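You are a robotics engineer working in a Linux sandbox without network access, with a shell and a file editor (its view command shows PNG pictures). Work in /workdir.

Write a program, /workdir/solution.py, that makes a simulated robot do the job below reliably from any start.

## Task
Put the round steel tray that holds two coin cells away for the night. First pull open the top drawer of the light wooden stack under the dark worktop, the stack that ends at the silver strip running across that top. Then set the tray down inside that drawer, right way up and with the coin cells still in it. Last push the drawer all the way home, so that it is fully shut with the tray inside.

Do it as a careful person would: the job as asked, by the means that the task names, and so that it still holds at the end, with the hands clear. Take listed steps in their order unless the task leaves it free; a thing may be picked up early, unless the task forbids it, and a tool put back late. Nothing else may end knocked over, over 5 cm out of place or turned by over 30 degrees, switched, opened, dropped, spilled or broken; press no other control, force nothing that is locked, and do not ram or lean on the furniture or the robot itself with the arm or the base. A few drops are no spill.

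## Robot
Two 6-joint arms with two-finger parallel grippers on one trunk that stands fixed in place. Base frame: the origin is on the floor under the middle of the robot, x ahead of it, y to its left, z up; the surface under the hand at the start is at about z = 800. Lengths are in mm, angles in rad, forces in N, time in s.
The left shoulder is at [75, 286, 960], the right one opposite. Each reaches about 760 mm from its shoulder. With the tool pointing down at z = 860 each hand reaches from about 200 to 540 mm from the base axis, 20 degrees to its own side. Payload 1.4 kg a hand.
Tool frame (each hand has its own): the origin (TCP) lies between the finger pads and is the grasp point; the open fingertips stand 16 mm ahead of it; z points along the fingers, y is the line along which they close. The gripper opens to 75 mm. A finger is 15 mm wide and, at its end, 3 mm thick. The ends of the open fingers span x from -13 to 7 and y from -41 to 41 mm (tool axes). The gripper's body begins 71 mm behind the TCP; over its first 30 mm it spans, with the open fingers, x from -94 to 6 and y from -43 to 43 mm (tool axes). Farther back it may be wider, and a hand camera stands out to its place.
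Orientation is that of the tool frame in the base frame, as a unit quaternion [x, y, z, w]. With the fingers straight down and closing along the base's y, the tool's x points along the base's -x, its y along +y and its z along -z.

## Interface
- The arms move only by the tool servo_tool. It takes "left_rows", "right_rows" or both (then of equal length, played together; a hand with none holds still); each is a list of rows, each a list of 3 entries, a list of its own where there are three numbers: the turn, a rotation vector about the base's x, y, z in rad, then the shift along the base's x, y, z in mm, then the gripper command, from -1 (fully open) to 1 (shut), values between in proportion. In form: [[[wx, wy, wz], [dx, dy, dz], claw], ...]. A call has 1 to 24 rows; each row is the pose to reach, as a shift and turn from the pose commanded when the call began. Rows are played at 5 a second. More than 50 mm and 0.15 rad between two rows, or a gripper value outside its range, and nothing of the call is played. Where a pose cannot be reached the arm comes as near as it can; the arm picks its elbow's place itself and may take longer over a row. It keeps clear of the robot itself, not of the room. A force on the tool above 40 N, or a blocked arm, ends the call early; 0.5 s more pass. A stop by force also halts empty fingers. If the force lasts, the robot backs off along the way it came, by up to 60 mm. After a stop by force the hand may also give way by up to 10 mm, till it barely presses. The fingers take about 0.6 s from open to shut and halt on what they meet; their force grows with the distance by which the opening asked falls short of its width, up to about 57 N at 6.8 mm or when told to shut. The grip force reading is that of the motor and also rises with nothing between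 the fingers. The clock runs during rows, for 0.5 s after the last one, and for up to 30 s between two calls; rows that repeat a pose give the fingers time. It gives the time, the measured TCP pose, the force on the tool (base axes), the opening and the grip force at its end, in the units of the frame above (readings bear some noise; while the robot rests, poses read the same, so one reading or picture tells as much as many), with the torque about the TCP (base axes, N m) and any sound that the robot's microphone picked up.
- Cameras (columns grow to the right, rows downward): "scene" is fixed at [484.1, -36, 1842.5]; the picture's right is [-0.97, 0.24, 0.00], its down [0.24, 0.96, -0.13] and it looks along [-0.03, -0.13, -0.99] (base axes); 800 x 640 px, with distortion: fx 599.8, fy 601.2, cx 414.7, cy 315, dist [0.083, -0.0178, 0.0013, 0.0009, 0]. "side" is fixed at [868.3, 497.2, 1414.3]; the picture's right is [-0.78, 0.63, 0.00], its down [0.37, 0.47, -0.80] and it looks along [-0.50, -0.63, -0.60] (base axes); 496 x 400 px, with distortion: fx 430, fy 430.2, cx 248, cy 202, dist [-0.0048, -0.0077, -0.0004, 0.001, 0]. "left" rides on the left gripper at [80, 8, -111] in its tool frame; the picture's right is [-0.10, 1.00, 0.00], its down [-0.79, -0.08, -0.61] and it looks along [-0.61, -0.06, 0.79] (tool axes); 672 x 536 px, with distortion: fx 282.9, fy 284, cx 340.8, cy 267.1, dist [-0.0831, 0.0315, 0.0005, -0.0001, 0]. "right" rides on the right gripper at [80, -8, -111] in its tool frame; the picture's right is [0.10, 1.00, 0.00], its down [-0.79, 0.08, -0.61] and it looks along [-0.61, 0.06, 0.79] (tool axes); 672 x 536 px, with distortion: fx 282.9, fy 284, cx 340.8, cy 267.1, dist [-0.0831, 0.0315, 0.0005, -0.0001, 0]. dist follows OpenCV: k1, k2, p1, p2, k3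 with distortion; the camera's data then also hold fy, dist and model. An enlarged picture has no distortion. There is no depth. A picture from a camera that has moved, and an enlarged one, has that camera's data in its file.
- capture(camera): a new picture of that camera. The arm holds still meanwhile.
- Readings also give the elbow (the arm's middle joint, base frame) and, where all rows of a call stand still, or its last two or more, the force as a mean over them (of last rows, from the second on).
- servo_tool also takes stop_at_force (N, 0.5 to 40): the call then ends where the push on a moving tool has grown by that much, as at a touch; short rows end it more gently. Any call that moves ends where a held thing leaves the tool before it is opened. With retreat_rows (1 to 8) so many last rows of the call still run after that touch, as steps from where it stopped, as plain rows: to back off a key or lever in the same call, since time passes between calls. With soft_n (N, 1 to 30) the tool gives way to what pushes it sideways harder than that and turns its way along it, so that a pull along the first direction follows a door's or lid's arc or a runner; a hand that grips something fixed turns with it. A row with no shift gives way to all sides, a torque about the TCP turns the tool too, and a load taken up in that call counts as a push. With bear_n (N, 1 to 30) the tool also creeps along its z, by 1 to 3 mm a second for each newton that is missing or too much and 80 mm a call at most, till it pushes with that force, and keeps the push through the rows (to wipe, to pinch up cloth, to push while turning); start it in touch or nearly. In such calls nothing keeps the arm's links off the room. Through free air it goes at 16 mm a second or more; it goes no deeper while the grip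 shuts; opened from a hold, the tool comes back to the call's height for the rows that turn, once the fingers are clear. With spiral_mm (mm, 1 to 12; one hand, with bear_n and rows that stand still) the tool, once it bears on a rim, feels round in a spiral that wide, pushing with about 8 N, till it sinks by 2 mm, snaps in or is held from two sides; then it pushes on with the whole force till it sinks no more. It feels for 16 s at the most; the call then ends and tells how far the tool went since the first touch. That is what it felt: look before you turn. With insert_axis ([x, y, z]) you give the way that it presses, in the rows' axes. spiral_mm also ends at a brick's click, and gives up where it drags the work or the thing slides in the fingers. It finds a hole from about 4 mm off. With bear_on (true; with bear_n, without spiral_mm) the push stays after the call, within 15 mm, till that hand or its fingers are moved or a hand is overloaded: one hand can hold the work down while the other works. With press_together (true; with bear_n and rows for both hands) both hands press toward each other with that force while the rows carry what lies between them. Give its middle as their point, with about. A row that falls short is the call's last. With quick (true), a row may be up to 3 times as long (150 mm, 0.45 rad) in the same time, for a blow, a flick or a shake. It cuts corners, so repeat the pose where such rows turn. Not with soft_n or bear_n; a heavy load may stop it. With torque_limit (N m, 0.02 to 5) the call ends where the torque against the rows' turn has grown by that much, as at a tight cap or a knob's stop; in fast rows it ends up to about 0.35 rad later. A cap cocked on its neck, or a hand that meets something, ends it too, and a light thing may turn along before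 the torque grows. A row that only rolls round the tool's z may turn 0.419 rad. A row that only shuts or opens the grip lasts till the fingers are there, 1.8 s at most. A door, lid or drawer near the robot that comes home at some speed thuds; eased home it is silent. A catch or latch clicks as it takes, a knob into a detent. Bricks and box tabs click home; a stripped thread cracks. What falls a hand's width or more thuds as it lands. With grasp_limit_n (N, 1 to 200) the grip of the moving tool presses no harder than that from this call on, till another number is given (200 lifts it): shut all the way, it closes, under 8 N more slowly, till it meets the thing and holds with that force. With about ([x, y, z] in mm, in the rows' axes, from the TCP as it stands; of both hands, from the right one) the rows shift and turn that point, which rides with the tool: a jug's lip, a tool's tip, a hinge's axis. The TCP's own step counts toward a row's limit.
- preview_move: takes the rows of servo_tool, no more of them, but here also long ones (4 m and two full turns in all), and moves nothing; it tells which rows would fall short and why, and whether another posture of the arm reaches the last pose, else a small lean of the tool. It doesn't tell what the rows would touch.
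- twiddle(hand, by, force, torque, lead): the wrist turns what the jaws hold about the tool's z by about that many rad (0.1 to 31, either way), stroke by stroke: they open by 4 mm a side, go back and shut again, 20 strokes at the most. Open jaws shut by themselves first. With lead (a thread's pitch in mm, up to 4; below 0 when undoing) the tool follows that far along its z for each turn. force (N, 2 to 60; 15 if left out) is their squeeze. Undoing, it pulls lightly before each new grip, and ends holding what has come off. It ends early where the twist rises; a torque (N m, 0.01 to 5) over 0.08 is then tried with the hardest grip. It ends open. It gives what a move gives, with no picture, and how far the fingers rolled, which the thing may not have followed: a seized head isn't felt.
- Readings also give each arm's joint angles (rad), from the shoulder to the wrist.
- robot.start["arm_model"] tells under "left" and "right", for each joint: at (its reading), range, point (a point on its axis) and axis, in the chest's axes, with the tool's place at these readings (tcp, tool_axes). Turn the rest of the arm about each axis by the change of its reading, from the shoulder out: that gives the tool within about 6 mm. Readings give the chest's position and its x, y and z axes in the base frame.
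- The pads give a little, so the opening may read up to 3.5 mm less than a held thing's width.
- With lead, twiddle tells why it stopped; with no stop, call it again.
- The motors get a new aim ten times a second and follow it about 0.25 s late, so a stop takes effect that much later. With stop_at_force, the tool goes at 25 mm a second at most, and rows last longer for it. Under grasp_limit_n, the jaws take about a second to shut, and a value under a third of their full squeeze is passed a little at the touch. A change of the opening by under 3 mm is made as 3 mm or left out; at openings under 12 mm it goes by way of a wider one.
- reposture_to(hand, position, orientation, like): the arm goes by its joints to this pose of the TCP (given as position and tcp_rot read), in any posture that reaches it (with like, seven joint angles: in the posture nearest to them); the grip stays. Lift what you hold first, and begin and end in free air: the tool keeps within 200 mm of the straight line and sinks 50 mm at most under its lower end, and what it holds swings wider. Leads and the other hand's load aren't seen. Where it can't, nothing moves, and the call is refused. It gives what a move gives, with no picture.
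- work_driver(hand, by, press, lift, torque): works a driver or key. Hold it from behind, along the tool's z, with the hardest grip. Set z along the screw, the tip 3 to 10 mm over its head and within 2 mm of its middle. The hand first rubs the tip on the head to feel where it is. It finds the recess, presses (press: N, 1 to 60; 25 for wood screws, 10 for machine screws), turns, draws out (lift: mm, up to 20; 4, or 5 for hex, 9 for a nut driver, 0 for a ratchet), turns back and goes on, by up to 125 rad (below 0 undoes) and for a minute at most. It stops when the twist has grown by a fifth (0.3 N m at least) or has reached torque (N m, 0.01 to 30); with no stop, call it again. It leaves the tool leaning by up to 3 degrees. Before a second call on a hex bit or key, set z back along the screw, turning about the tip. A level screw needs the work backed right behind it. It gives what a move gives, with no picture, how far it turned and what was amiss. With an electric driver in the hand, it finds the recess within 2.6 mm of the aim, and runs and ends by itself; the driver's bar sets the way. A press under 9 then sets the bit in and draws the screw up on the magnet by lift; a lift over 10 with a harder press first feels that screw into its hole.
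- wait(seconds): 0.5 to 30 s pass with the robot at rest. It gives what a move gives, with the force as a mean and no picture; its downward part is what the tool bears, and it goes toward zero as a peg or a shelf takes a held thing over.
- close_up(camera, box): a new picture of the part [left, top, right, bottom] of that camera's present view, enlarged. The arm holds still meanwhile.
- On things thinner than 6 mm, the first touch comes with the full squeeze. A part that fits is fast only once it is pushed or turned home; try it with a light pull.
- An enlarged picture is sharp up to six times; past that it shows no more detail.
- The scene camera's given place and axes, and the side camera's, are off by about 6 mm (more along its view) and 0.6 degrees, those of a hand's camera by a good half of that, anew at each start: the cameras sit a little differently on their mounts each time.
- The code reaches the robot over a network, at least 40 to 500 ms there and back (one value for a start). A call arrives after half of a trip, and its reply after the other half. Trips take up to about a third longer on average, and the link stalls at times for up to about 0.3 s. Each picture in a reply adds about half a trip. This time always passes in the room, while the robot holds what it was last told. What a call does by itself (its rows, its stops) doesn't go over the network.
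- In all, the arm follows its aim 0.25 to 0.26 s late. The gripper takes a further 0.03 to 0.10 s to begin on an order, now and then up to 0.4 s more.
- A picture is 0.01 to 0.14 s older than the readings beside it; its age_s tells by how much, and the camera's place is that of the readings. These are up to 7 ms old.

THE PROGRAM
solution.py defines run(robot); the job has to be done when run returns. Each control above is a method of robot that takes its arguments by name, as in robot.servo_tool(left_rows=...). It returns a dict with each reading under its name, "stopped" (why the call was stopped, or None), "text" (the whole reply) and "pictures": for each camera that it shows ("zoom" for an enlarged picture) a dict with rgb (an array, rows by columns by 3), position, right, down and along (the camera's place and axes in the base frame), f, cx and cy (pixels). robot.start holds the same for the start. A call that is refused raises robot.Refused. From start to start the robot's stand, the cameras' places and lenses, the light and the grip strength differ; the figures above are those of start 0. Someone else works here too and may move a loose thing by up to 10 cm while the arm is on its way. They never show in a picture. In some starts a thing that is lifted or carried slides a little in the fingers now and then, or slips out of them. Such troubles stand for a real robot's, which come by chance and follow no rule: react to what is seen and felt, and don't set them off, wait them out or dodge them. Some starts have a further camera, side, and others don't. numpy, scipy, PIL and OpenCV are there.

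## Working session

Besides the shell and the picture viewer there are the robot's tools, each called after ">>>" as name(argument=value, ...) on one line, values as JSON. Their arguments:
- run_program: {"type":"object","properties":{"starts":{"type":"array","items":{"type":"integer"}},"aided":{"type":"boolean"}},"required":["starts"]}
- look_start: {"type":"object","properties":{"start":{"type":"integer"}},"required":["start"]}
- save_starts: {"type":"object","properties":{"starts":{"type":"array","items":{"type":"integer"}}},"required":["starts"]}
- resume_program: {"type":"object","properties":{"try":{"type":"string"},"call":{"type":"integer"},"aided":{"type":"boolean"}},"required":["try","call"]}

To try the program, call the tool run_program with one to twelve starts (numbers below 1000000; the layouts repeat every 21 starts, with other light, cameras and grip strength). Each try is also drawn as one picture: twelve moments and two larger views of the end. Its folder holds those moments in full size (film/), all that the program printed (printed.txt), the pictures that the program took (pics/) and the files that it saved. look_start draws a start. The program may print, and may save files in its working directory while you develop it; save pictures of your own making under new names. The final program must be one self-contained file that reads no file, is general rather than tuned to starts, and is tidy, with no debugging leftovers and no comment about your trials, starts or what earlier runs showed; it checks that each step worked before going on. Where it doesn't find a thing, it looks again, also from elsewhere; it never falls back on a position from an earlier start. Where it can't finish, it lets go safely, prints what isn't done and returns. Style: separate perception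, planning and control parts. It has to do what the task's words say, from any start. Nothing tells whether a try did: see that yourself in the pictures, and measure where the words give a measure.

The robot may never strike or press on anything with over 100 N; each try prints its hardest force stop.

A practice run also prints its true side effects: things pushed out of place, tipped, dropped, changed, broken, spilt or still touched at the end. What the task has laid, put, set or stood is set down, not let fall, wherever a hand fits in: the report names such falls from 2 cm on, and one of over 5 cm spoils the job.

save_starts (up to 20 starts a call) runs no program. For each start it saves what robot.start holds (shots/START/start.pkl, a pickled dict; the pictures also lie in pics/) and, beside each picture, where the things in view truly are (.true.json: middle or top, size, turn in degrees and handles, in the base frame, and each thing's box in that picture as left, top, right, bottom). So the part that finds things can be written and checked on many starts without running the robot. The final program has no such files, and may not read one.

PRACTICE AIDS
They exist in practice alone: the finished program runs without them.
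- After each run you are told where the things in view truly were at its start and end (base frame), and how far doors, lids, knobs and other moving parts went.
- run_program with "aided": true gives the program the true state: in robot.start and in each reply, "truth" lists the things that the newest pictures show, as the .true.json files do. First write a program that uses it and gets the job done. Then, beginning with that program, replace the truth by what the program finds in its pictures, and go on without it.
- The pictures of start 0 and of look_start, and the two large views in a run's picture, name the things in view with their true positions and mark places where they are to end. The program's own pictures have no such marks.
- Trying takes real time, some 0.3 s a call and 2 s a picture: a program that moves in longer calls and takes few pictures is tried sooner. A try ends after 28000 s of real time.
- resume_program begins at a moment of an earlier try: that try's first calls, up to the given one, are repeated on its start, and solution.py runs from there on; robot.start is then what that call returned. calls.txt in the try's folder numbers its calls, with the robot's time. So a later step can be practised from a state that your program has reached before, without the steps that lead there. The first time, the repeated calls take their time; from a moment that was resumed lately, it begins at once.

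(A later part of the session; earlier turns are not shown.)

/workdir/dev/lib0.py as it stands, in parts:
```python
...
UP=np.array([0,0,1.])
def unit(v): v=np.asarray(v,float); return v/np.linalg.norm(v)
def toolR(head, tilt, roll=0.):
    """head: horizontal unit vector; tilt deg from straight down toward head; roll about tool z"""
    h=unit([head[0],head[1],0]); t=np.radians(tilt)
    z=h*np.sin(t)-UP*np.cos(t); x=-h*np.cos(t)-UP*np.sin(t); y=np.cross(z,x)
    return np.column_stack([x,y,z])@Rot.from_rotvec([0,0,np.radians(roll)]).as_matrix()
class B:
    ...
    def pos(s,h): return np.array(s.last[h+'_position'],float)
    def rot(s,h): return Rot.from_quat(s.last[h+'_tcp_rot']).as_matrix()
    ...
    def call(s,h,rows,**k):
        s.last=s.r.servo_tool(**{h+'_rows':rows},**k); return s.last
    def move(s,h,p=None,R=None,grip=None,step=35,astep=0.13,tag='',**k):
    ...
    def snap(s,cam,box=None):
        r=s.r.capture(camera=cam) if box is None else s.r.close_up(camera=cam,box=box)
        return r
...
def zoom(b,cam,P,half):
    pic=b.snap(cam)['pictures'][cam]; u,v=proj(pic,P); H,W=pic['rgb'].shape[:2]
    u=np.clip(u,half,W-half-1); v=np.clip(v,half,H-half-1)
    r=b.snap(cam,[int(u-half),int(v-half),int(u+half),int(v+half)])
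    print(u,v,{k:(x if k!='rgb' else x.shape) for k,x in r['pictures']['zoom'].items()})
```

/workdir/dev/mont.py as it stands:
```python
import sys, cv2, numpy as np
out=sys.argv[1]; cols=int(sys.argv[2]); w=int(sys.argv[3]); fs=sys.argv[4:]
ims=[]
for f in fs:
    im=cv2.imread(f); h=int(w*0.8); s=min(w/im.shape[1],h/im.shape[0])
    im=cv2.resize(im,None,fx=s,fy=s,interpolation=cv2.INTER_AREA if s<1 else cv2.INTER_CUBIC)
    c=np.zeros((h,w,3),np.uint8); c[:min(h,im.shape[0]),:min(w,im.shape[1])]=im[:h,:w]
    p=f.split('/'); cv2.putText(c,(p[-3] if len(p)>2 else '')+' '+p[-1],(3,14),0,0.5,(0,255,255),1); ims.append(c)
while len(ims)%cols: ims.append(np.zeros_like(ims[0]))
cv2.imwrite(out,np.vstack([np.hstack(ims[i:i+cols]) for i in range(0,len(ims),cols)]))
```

View /tmp/m.png

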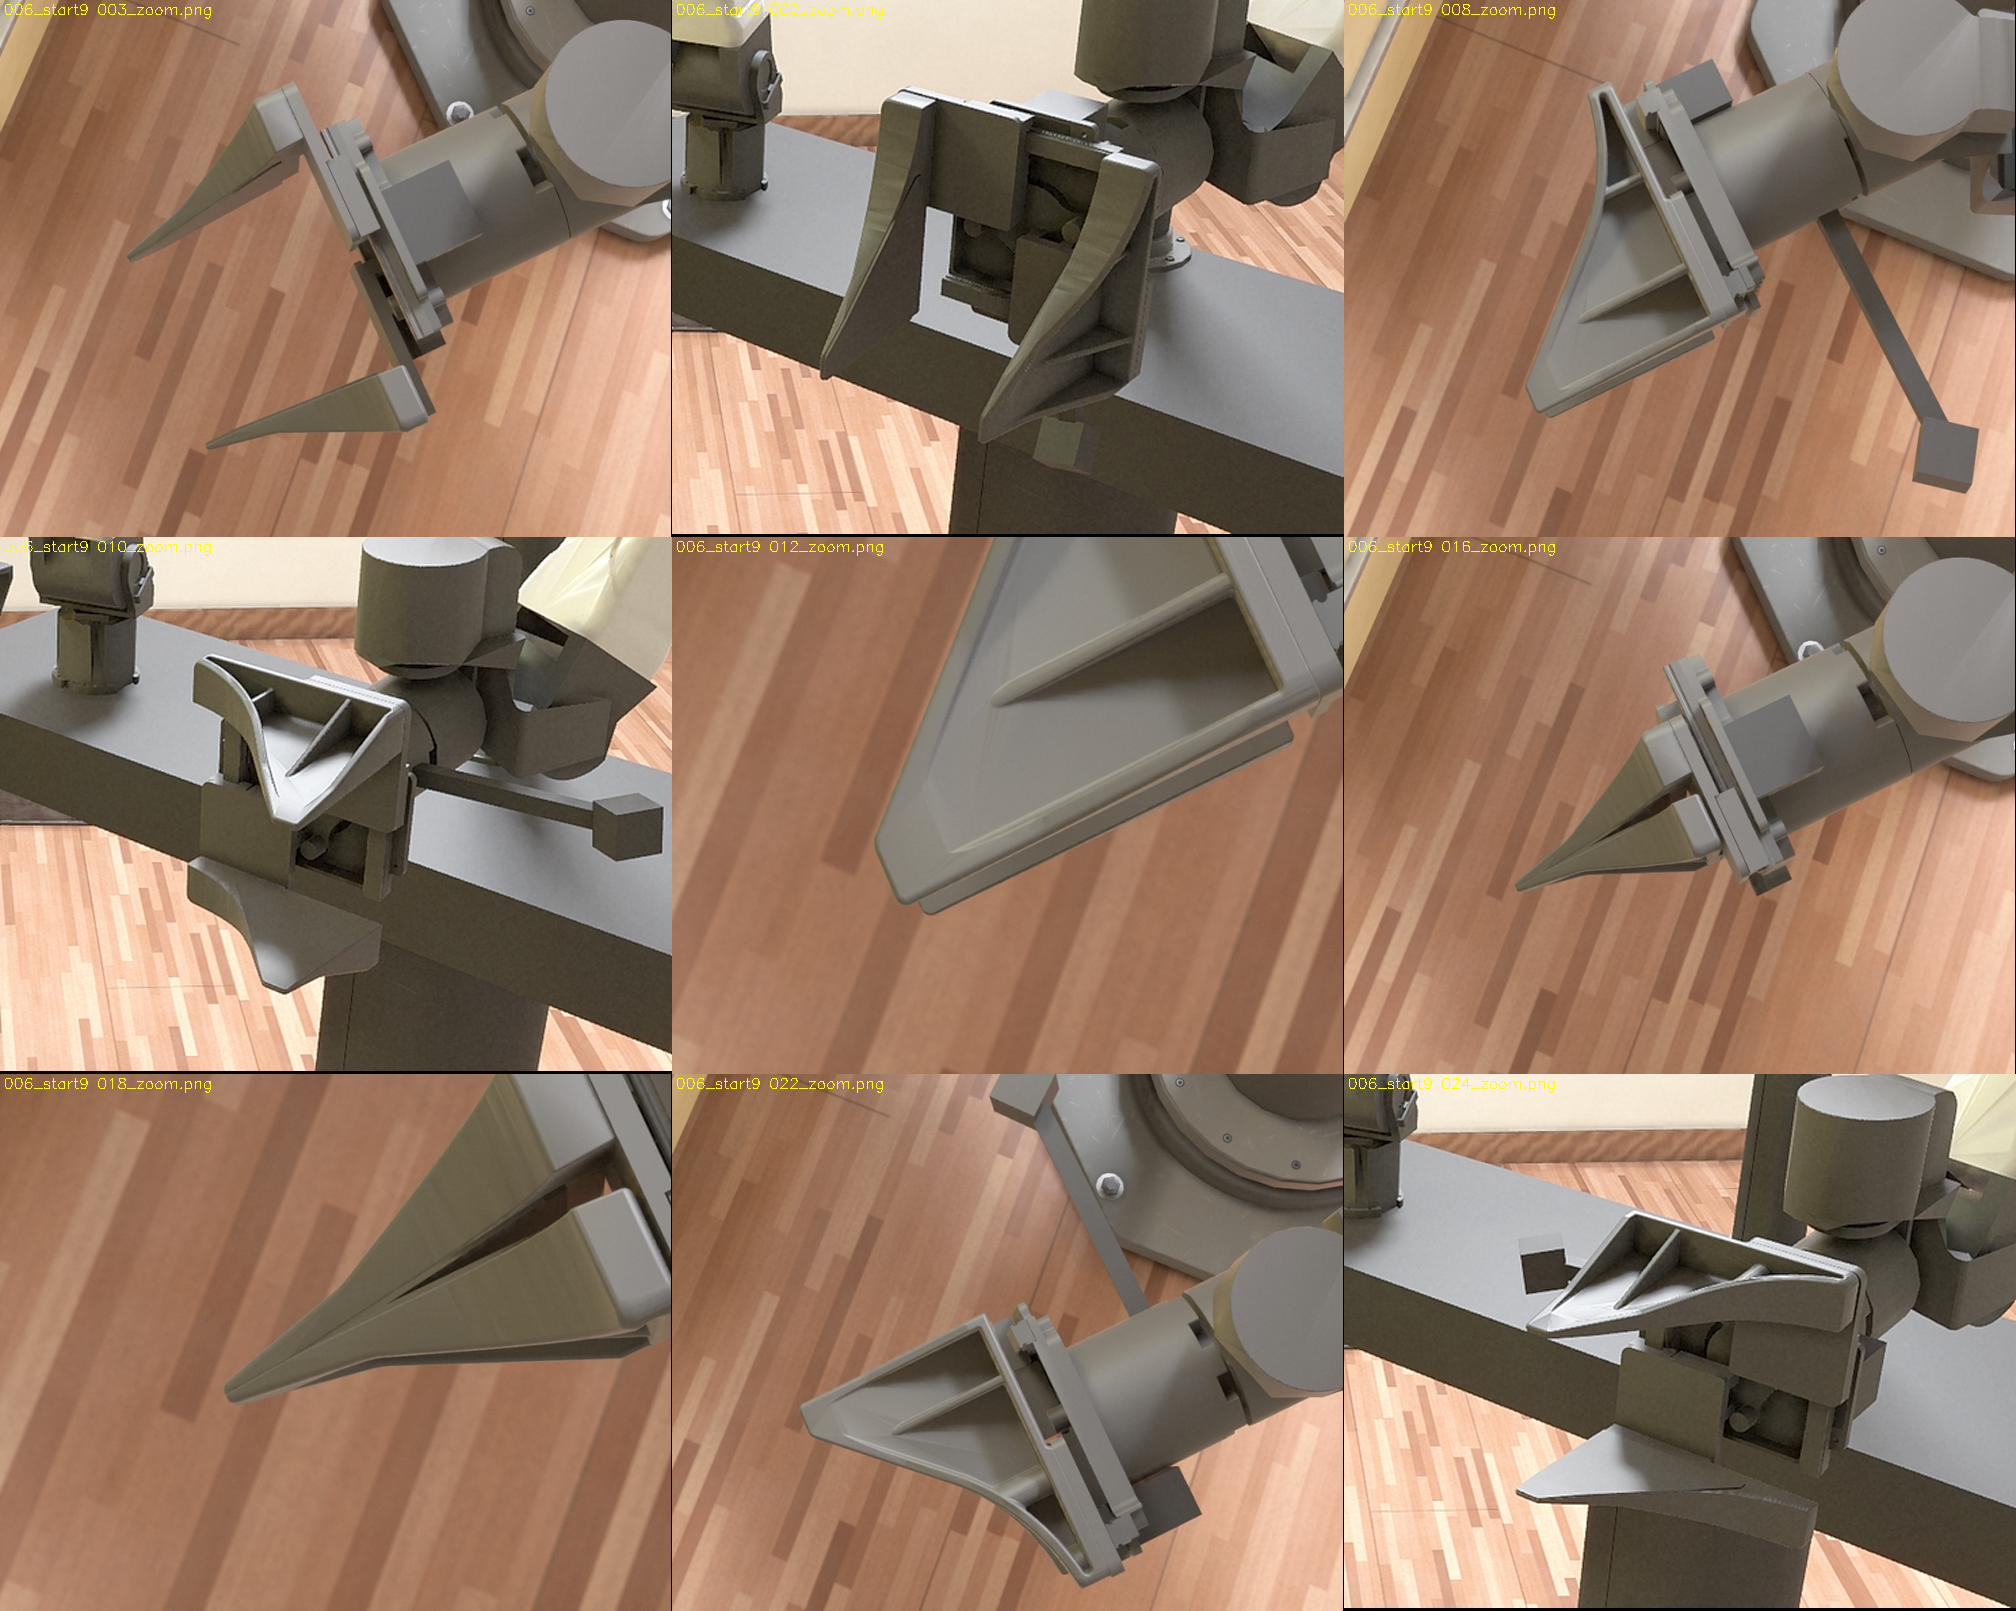

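```bash
cd /workdir/dev; cat > ik0.py <<'EOF'
from lib0 import *
s0=pickle.load(open('/workdir/shots/0/start.pkl','rb'))
def fk(h,q,s=s0):
    m=s['arm_model'][h]; P=np.array(m['point']);A=np.array(m['axis']);dq=np.array(q)-np.array(m['at'])
    R=np.eye(3);t=np.zeros(3);pts=[]
    for i in range(7):
        pts.append(R@P[i]+t+[0,0,960])
        Ri=Rot.from_rotvec(A[i]*dq[i]).as_matrix(); t=R@(P[i]-Ri@P[i])+t;R=R@Ri
    return R@m['tcp']+t+[0,0,960], R@np.array(m['tool_axes']).T, pts
RANGE=np.array(s0['arm_model']['left']['range'])
L1=264.;L2=np.hypot(245,60);BEND=np.arctan2(60,245)
def ik(h,p,R):
    sg=1 if h=='left' else -1
    W=np.asarray(p,float)+R@[-44,0,-166.3]-[60,300*sg,960]
    hd=np.arctan2(W[1],W[0]); e=np.array([np.cos(hd),np.sin(hd),0]); n=np.array([-e[1],e[0],0])
    z=R[:,2]; ang=np.arctan2(z@e,z[2])  # from straight up toward e
    if ang<-1: ang+=2*np.pi
    d=e*np.sin(ang)+UP*np.cos(ang)
    r=W@e-20-74*np.sin(ang); hz=W[2]-74*np.cos(ang); D=np.hypot(r,hz)
    c=(D*D-L1*L1-L2*L2)/(2*L1*L2)
    if abs(c)>1: return None
    b=np.arccos(c); q2=np.arctan2(r,hz)-np.arctan2(L2*np.sin(b),L1+L2*np.cos(b)); q3=b+BEND
    q4=ang-q2-q3
    q5=np.arccos(np.clip(-sg*(z@n),-1,1))
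    x0=e*np.cos(ang)-UP*np.sin(ang)
    q6=-sg*np.arctan2(np.cross(x0,R[:,0])@z,x0@R[:,0])
    return np.array([-sg*hd,q2,0,q3,q4,q5,q6])
def margin(q):
    if q is None: return -9
    i=[0,1,3,4,5,6]; return min(np.minimum(q-RANGE[:,0],RANGE[:,1]-q)[i].min(), q[3]-BEND-0.2)
ST={'A':(np.array([561,-135,759.]),unit([-1,1,0]),np.array([707,-212,815.])),'B':(np.array([595,31,759.]),unit([-1,-1,0]),np.array([672,177,815.])),'C':(np.array([526,-100,759.]),unit([-1,1,0]),np.array([672,-177,815.]))}
if __name__=='__main__':
    rng=np.random.default_rng(0)
    for h in ('left','right'):
        for k in range(3):
            q=np.array([rng.uniform(-1,1),rng.uniform(0,1),0,rng.uniform(.5,2),rng.uniform(-1,1),rng.uniform(.5,2.5),rng.uniform(-2,2)])
            p,R,_=fk(h,q); print(q,ik(h,p,R))
    for n,(H,out,D) in ST.items():
        inn=-out; right=np.cross(inn,UP)
        for h in ('left','right'):
            for r in (-190,-100,0,100,190):
                res=[]
                for o in (-10,40,100,200,300):
                    ok=[]
                    for pitch in range(-90,70,2):
                        R=toolR(inn,90+pitch,90)
                        sg=np.sign(R[2,1]); tip=np.array([0,-sg*37.5,16])
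                        p=H+right*r+out*o+UP*(-7)-R@tip
                        if margin(ik(h,p,R))>0.03: ok.append(pitch)
                    res.append((min(ok),max(ok)) if ok else None)
                print(n,h,r,res)
EOF
python3 ik0.py
```

```text
[ 0.27  0.27  0.    0.56 -0.97  2.13  1.65] [ 0.27  0.27  0.    0.56 -0.97  2.13  1.65]
[ 0.21  0.73  0.    1.32  0.87  2.13 -1.99] [ 0.21  0.73  0.    1.32  0.87  2.13 -1.99]
[ 0.71  0.03  0.    1.59 -0.65  2.23  0.17] [ 0.71  0.03  0.    1.59 -0.65  2.23  0.17]
[-0.4   0.42  0.    0.54 -0.75  1.84  0.59] [-0.4   0.42  0.    0.54 -0.75  1.84  0.59]
[0.23 0.38 0.   2.   0.96 1.87 0.6 ] [0.23 0.38 0.   2.   0.96 1.87 0.6 ]
[ 0.38  0.39  0.    0.7   0.44  1.55 -0.76] [ 0.38  0.39  0.    0.7   0.44  1.55 -0.76]
A left -190 [(-38, 20), (-52, 8), (-66, 0), (-90, -12), (-88, -18)]
A left -100 [(-46, 16), (-58, 4), (-72, -6), (-90, -16), (-90, -26)]
A left 0 [(-48, 12), (-60, 2), (-74, -8), (-90, -18), (-90, -30)]
A left 100 [(-46, 16), (-58, 4), (-72, -6), (-90, -16), (-90, -26)]
A left 190 [(-40, 20), (-52, 8), (-66, -2), (-90, -12), (-90, -18)]
A right -190 [None, None, None, None, None]
A right -100 [(-2, 4), None, None, None, None]
A right 0 [(-4, 0), None, None, None, None]
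A right 100 [(-6, -4), None, None, None, None]
A right 190 [None, None, (-4, 0), (-14, -6), (-24, -18)]
B left -190 [(-90, -4), (-90, -4), (-90, -12), (-90, -26), (-90, -42)]
B left -100 [(-68, -4), (-78, -12), (-90, -28), (-90, -52), (-90, -78)]
B left 0 [None, None, None, None, None]
B left 100 [None, None, None, None, None]
B left 190 [None, None, None, None, None]
B right -190 [(-60, 2), (-72, -6), (-90, -14), (-90, -24), (-90, -34)]
B right -100 [(-58, 4), (-70, -4), (-90, -12), (-90, -22), (-90, -30)]
B right 0 [(-52, 8), (-64, 0), (-78, -6), (-90, -16), (-90, -20)]
B right 100 [(-40, 20), (-52, 10), (-66, 0), (-90, -6), (-90, -8)]
B right 190 [(-14, -4), (-36, 14), (-50, 12), (-72, 0), (-90, -2)]
C left -190 [(-52, 10), (-64, 0), (-76, -6), (-90, -14), (-24, -20)]
C left -100 [(-58, 4), (-70, -4), (-90, -12), (-90, -22), (-90, -30)]
C left 0 [(-60, 2), (-72, -6), (-90, -14), (-90, -24), (-90, -34)]
C left 100 [(-58, 4), (-70, -4), (-90, -12), (-90, -22), (-90, -30)]
C left 190 [(-52, 8), (-64, 0), (-78, -6), (-90, -16), (-90, -20)]
C right -190 [None, None, None, None, None]
C right -100 [None, None, None, None, None]
C right 0 [None, None, None, None, None]
C right 100 [None, None, None, None, None]
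C right 190 [None, (-2, 0), (-10, -2), (-20, -10), (-30, -26)]
```

```bash
cd /workdir/dev; cat > hookopt.py <<'EOF'
from ik0 import *
from scipy.spatial import ConvexHull
import itertools
def finger(sg,gap):
    pts=[]
    for z,x0,x1,t in ((16,-5,5,2.6),(-9,-28,6,6.5),(-40,-58,6,17),(-52,-94,6,24),(-68,-94,6,24)):
        for x in (x0,x1):
            for y in (0,t): pts.append([x,sg*(gap/2+y),z])
    return np.array(pts,float)
def box(lo,hi): return np.array(list(itertools.product(*zip(lo,hi))),float)
def body(h):
    cy=8 if h=='left' else -8
    ring=[[-44+33*np.cos(a),33*np.sin(a),z] for a in np.arange(0,6.28,.52) for z in (-100,-195)]
    return np.vstack([box([-94,-46,-101],[6,46,-71]),box([62,cy-16,-135],[98,cy+16,-100]),ring])
def clear(P,H,out):
    o=(P-H)@out; z=P[:,2]
    c=np.where(z<742,np.where(z<560,o-2,o+11),o-4)
    return np.maximum(c,z-800).min()
def evalu(h,H,out,r,yaw,pitch,roll,gap=75):
    inn=-out; right=np.cross(inn,UP)
    head=inn*np.cos(np.radians(yaw))-right*np.sin(np.radians(yaw))
    R=toolR(head,90+pitch,roll); best=None
    for sg in (1,-1):
        F=finger(sg,gap)@R.T; o=F@out; z=F[:,2]
        if o.min()<o[:4].min()-1e-6: continue
        o0=o.min()+8   # the lip's inner face, tip 3 mm off the drawer face
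        hull=ConvexHull(np.c_[o,z]); E=hull.equations; E=E[E[:,1]>1e-6]
        zs=-(E[:,2]+E[:,0]*o0)/E[:,1]; k=zs.argmin(); al=np.degrees(np.arctan2(E[k,0],E[k,1]))
        p=H+right*r+out*(-1-o0)+UP*(749-759-zs[k])
        # tip position along the handle
        p=p-right*((R@[0,sg*gap/2,16])@right)
        q=ik(h,p,R)
        if margin(q)<0.06: continue
        others=np.vstack([finger(-sg,gap),body(h)])@R.T+p
        c=min(clear(others,H,out),clear(F[8:]+p,H,out)+5)
        if c<8: continue
        if best is None or al>best[0]: best=(al,sg,c,q,p)
    return best
if __name__=='__main__':
  for n,(H,out,D) in ST.items():
    for h in ('left','right'):
        for r in (-190,-100,0,100,190):
            res=[]
            for yaw in range(-70,71,10):
                for pitch in range(0,50,3):
                    for roll in (-115,-100,-90,-70,-45,0,45,70,90,100,115):
                        R=toolR(-out*np.cos(np.radians(yaw))-np.cross(-out,UP)*np.sin(np.radians(yaw)),90+pitch,roll)
                        b=evalu(h,H,out,r,yaw,pitch,roll)
                        if b: res.append((round(b[0],1),yaw,pitch,roll,b[1],round(b[2]),b[3]))
            res.sort(key=lambda x:-x[0])
            print(n,h,r,res[0] if res else None, flush=True)
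EOF
time python3 hookopt.py
```

```text
A left -190 (np.float64(22.1), 50, 15, -115, 1, 9, array([ 0.53,  1.97,  0.  ,  0.55, -1.27,  2.16,  1.83]))
A left -100 (np.float64(26.5), 50, 18, -115, 1, 9, array([ 0.7 ,  2.  ,  0.  ,  0.57, -1.42,  2.31,  1.71]))
A left 0 (np.float64(22.1), 50, 15, -115, 1, 9, array([ 0.89,  1.95,  0.  ,  0.65, -1.47,  2.5 ,  1.64]))
A left 100 (np.float64(22.1), -50, 15, 115, -1, 16, array([ 0.69,  1.94,  0.  ,  0.67, -1.47,  0.65, -1.65]))
A left 190 (np.float64(26.5), -50, 18, 115, -1, 17, array([ 0.87,  2.  ,  0.  ,  0.57, -1.43,  0.83, -1.71]))
A right -190 (np.float64(13.5), 30, 12, 90, -1, 14, array([ 0.59,  1.87,  0.  ,  0.62, -1.23,  2.4 ,  1.34]))
A right -100 (np.float64(11.8), 30, 18, -90, 1, 21, array([ 0.67,  1.97,  0.  ,  0.54, -1.44,  2.44, -1.96]))
A right 0 (np.float64(2.7), 10, 3, -100, 1, 21, array([ 0.67,  1.54,  0.  ,  1.28, -1.43,  2.85, -1.92]))
A right 100 None
A right 190 None
B left -190 None
B left -100 (np.float64(-0.0), -20, 0, 90, -1, 24, array([ 0.77,  1.34,  0.  ,  1.65, -1.42,  2.77, -1.57]))
B left 0 (np.float64(7.5), -40, 6, 100, -1, 21, array([ 0.74,  1.56,  0.  ,  1.27, -1.42,  2.4 , -1.86]))
B left 100 (np.float64(13.5), -30, 12, -90, 1, 14, array([ 0.68,  1.89,  0.  ,  0.57, -1.24,  2.49,  1.29]))
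B left 190 None
B right -190 (np.float64(13.5), -30, 12, -90, 1, 14, array([ 1.14,  1.72,  0.  ,  0.98, -1.45,  2.42, -1.82]))
B right -100 (np.float64(13.5), 30, 12, 90, -1, 14, array([ 0.43,  1.72,  0.  ,  0.98, -1.45,  0.72,  1.81]))
B right 0 (np.float64(18.8), 20, 18, 90, -1, 22, array([ 0.29,  1.96,  0.  ,  0.56, -1.4 ,  0.78,  1.91]))
B right 100 (np.float64(21.0), -10, 21, 100, -1, 19, array([ 0.24,  1.91,  0.  ,  0.74, -1.47,  1.23,  1.88]))
B right 190 (np.float64(26.5), -50, 18, 115, -1, 9, array([ 0.32,  1.97,  0.  ,  0.61, -1.34,  1.95,  1.88]))
C left -190 (np.float64(21.0), 0, 21, -90, 1, 22, array([ 0.21,  1.96,  0.  ,  0.58, -1.4 ,  1.04,  1.8 ]))
C left -100 (np.float64(18.8), -20, 18, -90, 1, 22, array([ 0.29,  1.97,  0.  ,  0.53, -1.39,  0.78,  1.91]))
C left 0 (np.float64(13.5), -30, 12, -90, 1, 14, array([ 0.43,  1.72,  0.  ,  0.97, -1.45,  0.72,  1.82]))
C left 100 (np.float64(13.5), 30, 12, 90, -1, 14, array([ 1.15,  1.73,  0.  ,  0.95, -1.44,  2.44, -1.82]))
C left 190 (np.float64(18.8), 20, 18, 90, -1, 22, array([ 1.28,  1.95,  0.  ,  0.57, -1.41,  2.36, -1.9 ]))
C right -190 (np.float64(16.8), 30, 15, 90, -1, 15, array([ 0.68,  1.96,  0.  ,  0.5 , -1.32,  2.47,  1.23]))
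C right -100 (np.float64(7.9), 30, 12, -90, 1, 22, array([ 0.76,  1.77,  0.  ,  0.88, -1.47,  2.56, -1.9 ]))
C right 0 (np.float64(-0.0), 10, 0, -90, 1, 24, array([ 0.77,  1.4 ,  0.  ,  1.44, -1.28,  2.95, -1.57]))
C right 100 None
C right 190 None
real	0m22.352s
user	0m22.387s
sys	0m0.144s
```

```bash
cd /workdir/dev; cat > p4.py <<'EOF'
def run(robot):
    b=B(robot)
    H=np.array([595,31,759.]); out=unit([-1,-1,0]); inn=-out; right=np.cross(inn,UP)
    h='right'
    a=np.radians(-5); head=inn*np.cos(a)-right*np.sin(a)
    R=toolR(head,90+17,90); sg=-np.sign(R[2,1]); tip=np.array([0,sg*37.5,16])
    def rep(tag):
        t=b.pos(h)+b.rot(h)@tip-H; F=np.array(b.last[h+'_contact_force'])
        dr=[x['now'] for x in b.last['truth']['things'] if x['name']=='left top drawer'] if isinstance(b.last['truth'],dict) else [x['now'] for x in b.last['truth'] if x['name']=='left top drawer']
        print('   ',tag,'tip out %.1f right %.1f z %.1f'%(t@out,t@right,t[2]+759),'pitch %.1f'%np.degrees(np.arcsin(b.rot(h)[2,2])),'F out %.1f right %.1f up %.1f'%(F@out,F@right,F[2]),dr,b.last['stopped'])
    def rel(d,n=1,**k):
        b.call(h,[[[0,0,0],(np.array(d)*(i+1)/n).tolist(),b.grip[h]] for i in range(n)],**k)
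    b.move(h,H+right*100+out*150+UP*100,toolR(head,70,90))
    T=H+right*100+out*25+UP*(735-759)
    b.move(h,T-R@tip,R); rep('pre')
    b.move(h,T-R@tip,R); rep('pre')
    b.snap(h); zoom(b,h,T,80); zoom(b,'side',T,40)
    for i in range(9):
        rel(inn*5); rep('in %d'%i)
    zoom(b,h,b.pos(h)+b.rot(h)@tip,80)
    for i in range(2):
        rel(out*3); rep('out')
    for i in range(10):
        rel(UP*5); rep('up %d'%i)
        if b.last[h+'_contact_force'][2]<-20: break
    zoom(b,h,b.pos(h)+b.rot(h)@tip,80)
    for i in range(8):
        rel(out*5); b.snap(h); rep('pull %d'%i)
    zoom(b,h,b.pos(h)+b.rot(h)@tip,80)
    zoom(b,'side',T,40)
EOF
sed -i "s/^    print(u,v,{k:(x if k.*$//" lib0.py; cat lib0.py p4.py > ../solution.py
```

```text
(no output)
```

>>> run_program(starts=[4], aided=true)

```text
start 4: the program ran to its end; ended at 36 s after 53 calls; force stops 0; side effects: none; picture: runs/007_start4/film.png
truly, at the start (base frame, mm): left top drawer middle [720.0, 156.0, 635.0], slid to 0.0 (shut 0.0, open 360.0); steel parts dish middle [672.0, 177.0, 815.0], turned -45.0 degrees; 480 GB drive middle [498.0, 654.0, 805.0], turned -41.0 degrees; 8 GB memory module middle [417.0, 728.0, 803.0], turned -51.0 degrees; far left top drawer middle [390.0, 486.0, 635.0], slid to 0.0 (shut 0.0, open 360.0); antistatic pad middle [523.0, 679.0, 801.0], turned -45.0 degrees; used 120 GB drive middle [587.0, 580.0, 805.0], turned 41.0 degrees; laptop battery pack middle [557.0, 741.0, 811.0], turned -43.0 degrees
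truly, at the end (base frame, mm): left top drawer middle [720.0, 156.0, 635.0], slid to 0.0 (shut 0.0, open 360.0); steel parts dish middle [672.0, 177.0, 815.0], turned -45.0 degrees; coin cell middle [682.0, 166.0, 816.0], turned -45.0 degrees; coin cell middle [661.0, 188.0, 816.0], turned -45.0 degrees; 480 GB drive middle [498.0, 654.0, 805.0], turned -41.0 degrees; 8 GB memory module middle [417.0, 728.0, 803.0], turned -51.0 degrees; far left top drawer middle [390.0, 486.0, 635.0], slid to 0.0 (shut 0.0, open 360.0); antistatic pad middle [523.0, 679.0, 801.0], turned -45.0 degrees; used 120 GB drive middle [587.0, 580.0, 805.0], turned 41.0 degrees; nylon spudger middle [804.0, 267.0, 802.0], turned -44.0 degrees; laptop battery pack middle [557.0, 741.0, 811.0], turned -43.0 degrees; dust brush middle [820.0, 290.0, 808.0], turned -41.0 degrees
truly, parts that move: left top drawer slides from 0 (shut) to 360 (open) mm: 0 at the start, 0 to 0 on the way, 0 at the end; far left top drawer slides from 0 (shut) to 360 (open) mm: 0 at the start, 0 to 0 on the way, 0 at the end; left second drawer slides from 0 (shut) to 360 (open) mm: 0 at the start, 0 to 0 on the way, 0 at the end
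p 2.4 [0.0] None
    in 2 tip out 36.3 right 105.1 z 760.7 pitch 8.9 F out 3.7 right -2.1 up 4.4 [0.0] None
    in 3 tip out 31.8 right 104.7 z 759.9 pitch 8.8 F out 4.2 right -2.8 up 4.0 [0.0] None
    in 4 tip out 25.8 right 104.8 z 761.0 pitch 8.9 F out 4.0 right -2.8 up 5.2 [0.0] None
    in 5 tip out 21.4 right 104.2 z 760.2 pitch 9.0 F out 6.6 right -3.1 up 6.6 [0.0] None
    in 6 tip out 16.1 right 104.7 z 760.0 pitch 9.0 F out 4.5 right -2.7 up 3.8 [0.0] None
    in 7 tip out 11.1 right 104.7 z 760.0 pitch 8.9 F out 1.4 right 0.8 up 1.1 [0.0] None
    in 8 tip out 6.0 right 104.4 z 761.0 pitch 8.9 F out 4.8 right -2.5 up 4.8 [0.0] None
    out tip out 6.7 right 105.1 z 760.7 pitch 8.8 F out -1.0 right 1.0 up 0.7 [0.0] None
    out tip out 10.3 right 103.3 z 755.6 pitch 8.2 F out -1.5 right 0.8 up 0.1 [0.0] None
    up 0 tip out 14.3 right 100.8 z 748.3 pitch 7.2 F out -2.6 right 1.9 up -3.8 [0.0] None
    up 1 tip out 14.5 right 99.4 z 751.1 pitch 7.1 F out -5.3 right 3.7 up -5.7 [0.0] None
    up 2 tip out 14.5 right 99.7 z 756.7 pitch 7.2 F out -6.8 right 4.1 up -7.9 [0.0] None
    up 3 tip out 14.5 right 101.0 z 762.8 pitch 7.4 F out -3.8 right 2.3 up -4.7 [0.0] None
    up 4 tip out 14.1 right 100.9 z 767.4 pitch 7.5 F out -4.0 right 2.1 up -4.6 [0.0] None
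    up 5 tip out 13.8 right 101.1 z 774.0 pitch 7.6 F out -4.1 right 3.1 up -5.5 [0.0] None
    up 6 tip out 13.6 right 101.6 z 779.0 pitch 7.9 F out -2.9 right 3.0 up -4.8 [0.0] None
    up 7 tip out 14.3 right 101.3 z 784.8 pitch 7.9 F out -4.2 right 3.7 up -5.3 [0.0] None
    up 8 tip out 13.9 right 101.4 z 790.1 pitch 8.0 F out -3.2 right 2.1 up -5.7 [0.0] None
    up 9 tip out 13.4 right 100.7 z 795.4 pitch 8.1 F out -3.3 right 3.2 up -5.7 [0.0] None
    pull 0 tip out 17.7 right 100.4 z 792.7 pitch 7.3 F out -4.0 right 2.3 up -3.9 [0.0] None
    pull 1 tip out 21.5 right 99.7 z 791.4 pitch 7.1 F out -4.0 right 2.1 up -4.2 [0.0] None
    pull 2 tip out 27.9 right 100.6 z 790.6 pitch 7.1 F out -4.2 right 1.6 up -4.8 [0.0] None
    pull 3 tip out 31.2 right 100.7 z 791.9 pitch 7.1 F out -4.0 right 2.1 up -3.9 [0.0] None
    pull 4 tip out 36.8 right 100.5 z 792.1 pitch 7.1 F out -4.0 right 2.3 up -5.2 [0.0] None
    pull 5 tip out 41.6 right 100.4 z 791.6 pitch 7.1 F out -3.6 right 2.3 up -4.8 [0.0] None
    pull 6 tip out 45.9 right 101.1 z 792.3 pitch 7.1 F out -4.5 right 3.5 up -6.0 [0.0] None
    pull 7 tip out 50.9 right 101.6 z 791.9 pitch 7.1 F out -2.3 right 1.5 up -3.4 [0.0] None
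```

```bash
cd /workdir; d=$(ls -d runs/* | tail -1); cat $d/printed.txt; python3 dev/mont.py /tmp/m.png 3 672 $(ls $d/pics/*zoom*.png)
```

```text
 right t 3.0 p [557.5, -144.9, 860.5] z [ 0.72  0.6  -0.35] y [0.26 0.23 0.94] F [-3.3, -0.3, 3.6] gap 75.1 0.0 q [0.052, 0.73, 0.0, 2.047, -0.77, 0.974, 1.312] stop None
 right t 4.7 p [617.4, -94.6, 792.2] z [0.76 0.64 0.13] y [-0.1  -0.08  0.99] F [-2.1, 0.1, 0.3] gap 75.1 0.1 q [0.141, 1.468, 0.0, 1.47, -1.522, 1.019, 1.649] stop None
    pre tip out 52.3 right 106.6 z 757.1 pitch 7.5 F out 1.4 right -1.6 up 0.3 [0.0] None
 right t 5.5 p [618.5, -92.9, 789.8] z [0.76 0.64 0.14] y [-0.11 -0.09  0.99] F [-3.0, -0.9, 3.3] gap 75.1 0.1 q [0.145, 1.487, 0.0, 1.443, -1.524, 1.021, 1.655] stop None
    pre tip out 50.0 right 106.1 z 754.9 pitch 8.0 F out 2.8 right -1.5 up 3.3 [0.0] None
    in 0 tip out 45.4 right 104.9 z 757.8 pitch 8.6 F out 3.0 right -1.4 up 4.1 [0.0] None
    in 1 tip out 41.3 right 104.5 z 759.2 pitch 8.8 F out 2.5 right -2.3 up 2.4 [0.0] None
    in 2 tip out 36.3 right 105.1 z 760.7 pitch 8.9 F out 3.7 right -2.1 up 4.4 [0.0] None
    in 3 tip out 31.8 right 104.7 z 759.9 pitch 8.8 F out 4.2 right -2.8 up 4.0 [0.0] None
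    in 4 tip out 25.8 right 104.8 z 761.0 pitch 8.9 F out 4.0 right -2.8 up 5.2 [0.0] None
    in 5 tip out 21.4 right 104.2 z 760.2 pitch 9.0 F out 6.6 right -3.1 up 6.6 [0.0] None
    in 6 tip out 16.1 right 104.7 z 760.0 pitch 9.0 F out 4.5 right -2.7 up 3.8 [0.0] None
    in 7 tip out 11.1 right 104.7 z 760.0 pitch 8.9 F out 1.4 right 0.8 up 1.1 [0.0] None
    in 8 tip out 6.0 right 104.4 z 761.0 pitch 8.9 F out 4.8 right -2.5 up 4.8 [0.0] None
    out tip out 6.7 right 105.1 z 760.7 pitch 8.8 F out -1.0 right 1.0 up 0.7 [0.0] None
    out tip out 10.3 right 103.3 z 755.6 pitch 8.2 F out -1.5 right 0.8 up 0.1 [0.0] None
    up 0 tip out 14.3 right 100.8 z 748.3 pitch 7.2 F out -2.6 right 1.9 up -3.8 [0.0] None
    up 1 tip out 14.5 right 99.4 z 751.1 pitch 7.1 F out -5.3 right 3.7 up -5.7 [0.0] None
    up 2 tip out 14.5 right 99.7 z 756.7 pitch 7.2 F out -6.8 right 4.1 up -7.9 [0.0] None
    up 3 tip out 14.5 right 101.0 z 762.8 pitch 7.4 F out -3.8 right 2.3 up -4.7 [0.0] None
    up 4 tip out 14.1 right 100.9 z 767.4 pitch 7.5 F out -4.0 right 2.1 up -4.6 [0.0] None
    up 5 tip out 13.8 right 101.1 z 774.0 pitch 7.6 F out -4.1 right 3.1 up -5.5 [0.0] None
    up 6 tip out 13.6 right 101.6 z 779.0 pitch 7.9 F out -2.9 right 3.0 up -4.8 [0.0] None
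    up 7 tip out 14.3 right 101.3 z 784.8 pitch 7.9 F out -4.2 right 3.7 up -5.3 [0.0] None
    up 8 tip out 13.9 right 101.4 z 790.1 pitch 8.0 F out -3.2 right 2.1 up -5.7 [0.0] None
    up 9 tip out 13.4 right 100.7 z 795.4 pitch 8.1 F out -3.3 right 3.2 up -5.7 [0.0] None
    pull 0 tip out 17.7 right 100.4 z 792.7 pitch 7.3 F out -4.0 right 2.3 up -3.9 [0.0] None
    pull 1 tip out 21.5 right 99.7 z 791.4 pitch 7.1 F out -4.0 right 2.1 up -4.2 [0.0] None
    pull 2 tip out 27.9 right 100.6 z 790.6 pitch 7.1 F out -4.2 right 1.6 up -4.8 [0.0] None
    pull 3 tip out 31.2 right 100.7 z 791.9 pitch 7.1 F out -4.0 right 2.1 up -3.9 [0.0] None
    pull 4 tip out 36.8 right 100.5 z 792.1 pitch 7.1 F out -4.0 right 2.3 up -5.2 [0.0] None
    pull 5 tip out 41.6 right 100.4 z 791.6 pitch 7.1 F out -3.6 right 2.3 up -4.8 [0.0] None
    pull 6 tip out 45.9 right 101.1 z 792.3 pitch 7.1 F out -4.5 right 3.5 up -6.0 [0.0] None
    pull 7 tip out 50.9 right 101.6 z 791.9 pitch 7.1 F out -2.3 right 1.5 up -3.4 [0.0] None
```

View /tmp/m.png

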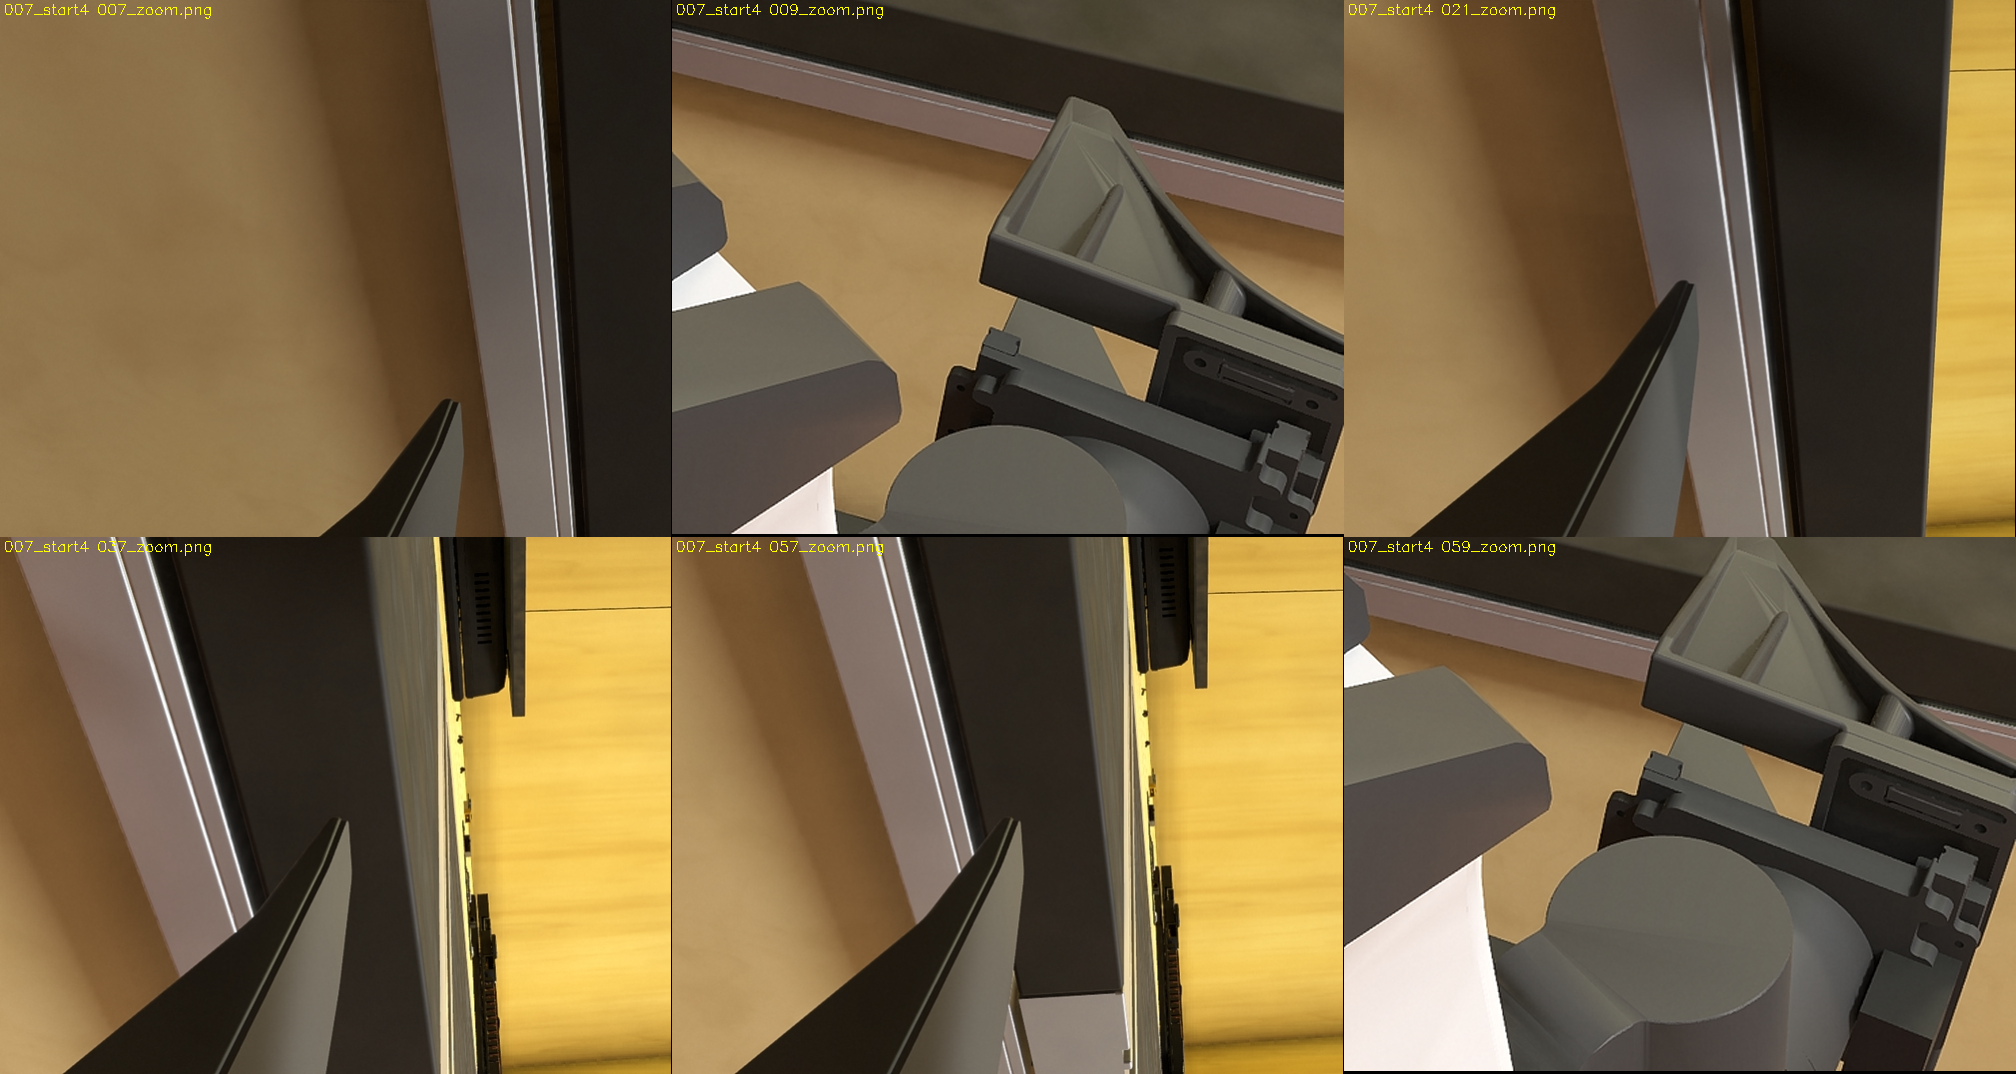

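```bash
cd /workdir/dev; python3 - <<'EOF'
src=open('ik0.py').read()
a=src.index('L1=264'); b=src.index("if __name__")
open('lib0.py','a').write("RANGE=np.array([[-2.58309, 3.01942], [-1.53589, 2.05949], [0.0, 0.0], [0.03491, 3.05433], [-1.53589, 1.53589], [0.03491, 3.10669], [-2.05949, 2.05949]])\n"+src[a:b]+'''
def truth(b,name):
    t=b.last['truth']; t=t['things'] if isinstance(t,dict) else t
    return [x for x in t if x['name']==name]
class C(B):
    """tracks the commanded pose"""
    def __init__(s,robot):
        B.__init__(s,robot); s.cmd={h:(s.pos(h),s.rot(h)) for h in ('left','right')}
    def call(s,h,rows,**k):
        r=B.call(s,h,rows,**k); p,R=s.cmd[h]
        s.cmd[h]=(p+np.array(rows[-1][1]),Rot.from_rotvec(rows[-1][0]).as_matrix()@R); return r
    def cgo(s,h,p,R,step=35,astep=.13,**k):
        p0,R0=s.cmd[h]; d=p-p0; w=Rot.from_matrix(R@R0.T).as_rotvec()
        n=max(1,int(np.ceil(max(np.linalg.norm(d)/step,np.linalg.norm(w)/astep))))
        return s.call(h,[[(w*i/n).tolist(),(d*i/n).tolist(),float(s.grip[h])] for i in range(1,n+1)],**k)
    def jerr(s,h):
        q=ik(h,*s.cmd[h]); 
        return None if q is None else np.round(1000*(np.array(s.last[h+'_joint angles'])-q))[[0,1,3,4,5,6]].astype(int)
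''')
EOF
cat > p5.py <<'EOF'
def run(robot):
    b=C(robot)
    H=np.array([595,31,759.]); out=unit([-1,-1,0]); inn=-out; right=np.cross(inn,UP)
    h='right'
    a=np.radians(-10); head=inn*np.cos(a)-right*np.sin(a)
    R=toolR(head,90+17,90); sg=-np.sign(R[2,1]); tip=np.array([0,sg*37.5,16])
    def rep(tag):
        t=b.pos(h)+b.rot(h)@tip-H; F=np.array(b.last[h+'_contact_force']); c=b.cmd[h][0]+b.cmd[h][1]@tip-H
        dr=[x['now'] for x in truth(b,'left top drawer')]
        print('   ',tag,'cmd %.1f %.1f'%(c@out,c[2]+759),'tip out %.1f right %.1f z %.1f'%(t@out,t@right,t[2]+759),'pitch %.1f'%np.degrees(np.arcsin(b.rot(h)[2,2])),'F out %.1f right %.1f up %.1f'%(F@out,F@right,F[2]),dr,b.jerr(h),b.last['stopped'])
    def go(o,z,**k):
        for pitch in np.arange(20,-30,-.5):
            R=toolR(head,90+pitch,90); p=H+right*100+out*o+UP*(z-759)-R@tip
            if margin(ik(h,p,R))>0.05: break
        b.cgo(h,p,R,**k)
    b.cgo(h,H+right*100+out*150+UP*100,toolR(head,70,90)); rep('a')
    go(60,730); rep('pre')
    go(20,730); rep('pre')
    for o in range(10,-30,-4):
        go(o,730); rep('in')
        if np.array(b.last[h+'_contact_force'])@out>15: break
    zoom(b,h,b.pos(h)+b.rot(h)@tip,80)
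    o+=6
    go(o,730); rep('out')
    for z in range(735,800,5):
        go(o,z); rep('up')
        if b.last[h+'_contact_force'][2]<-20: break
    zoom(b,h,b.pos(h)+b.rot(h)@tip,80)
    for i in range(10):
        o+=5; go(o,z); b.snap(h); rep('pull %d'%i)
    zoom(b,h,b.pos(h)+b.rot(h)@tip,80)
    zoom(b,'side',H+right*100,40)
EOF
cat lib0.py p5.py > ../solution.py
```

```text
(no output)
```

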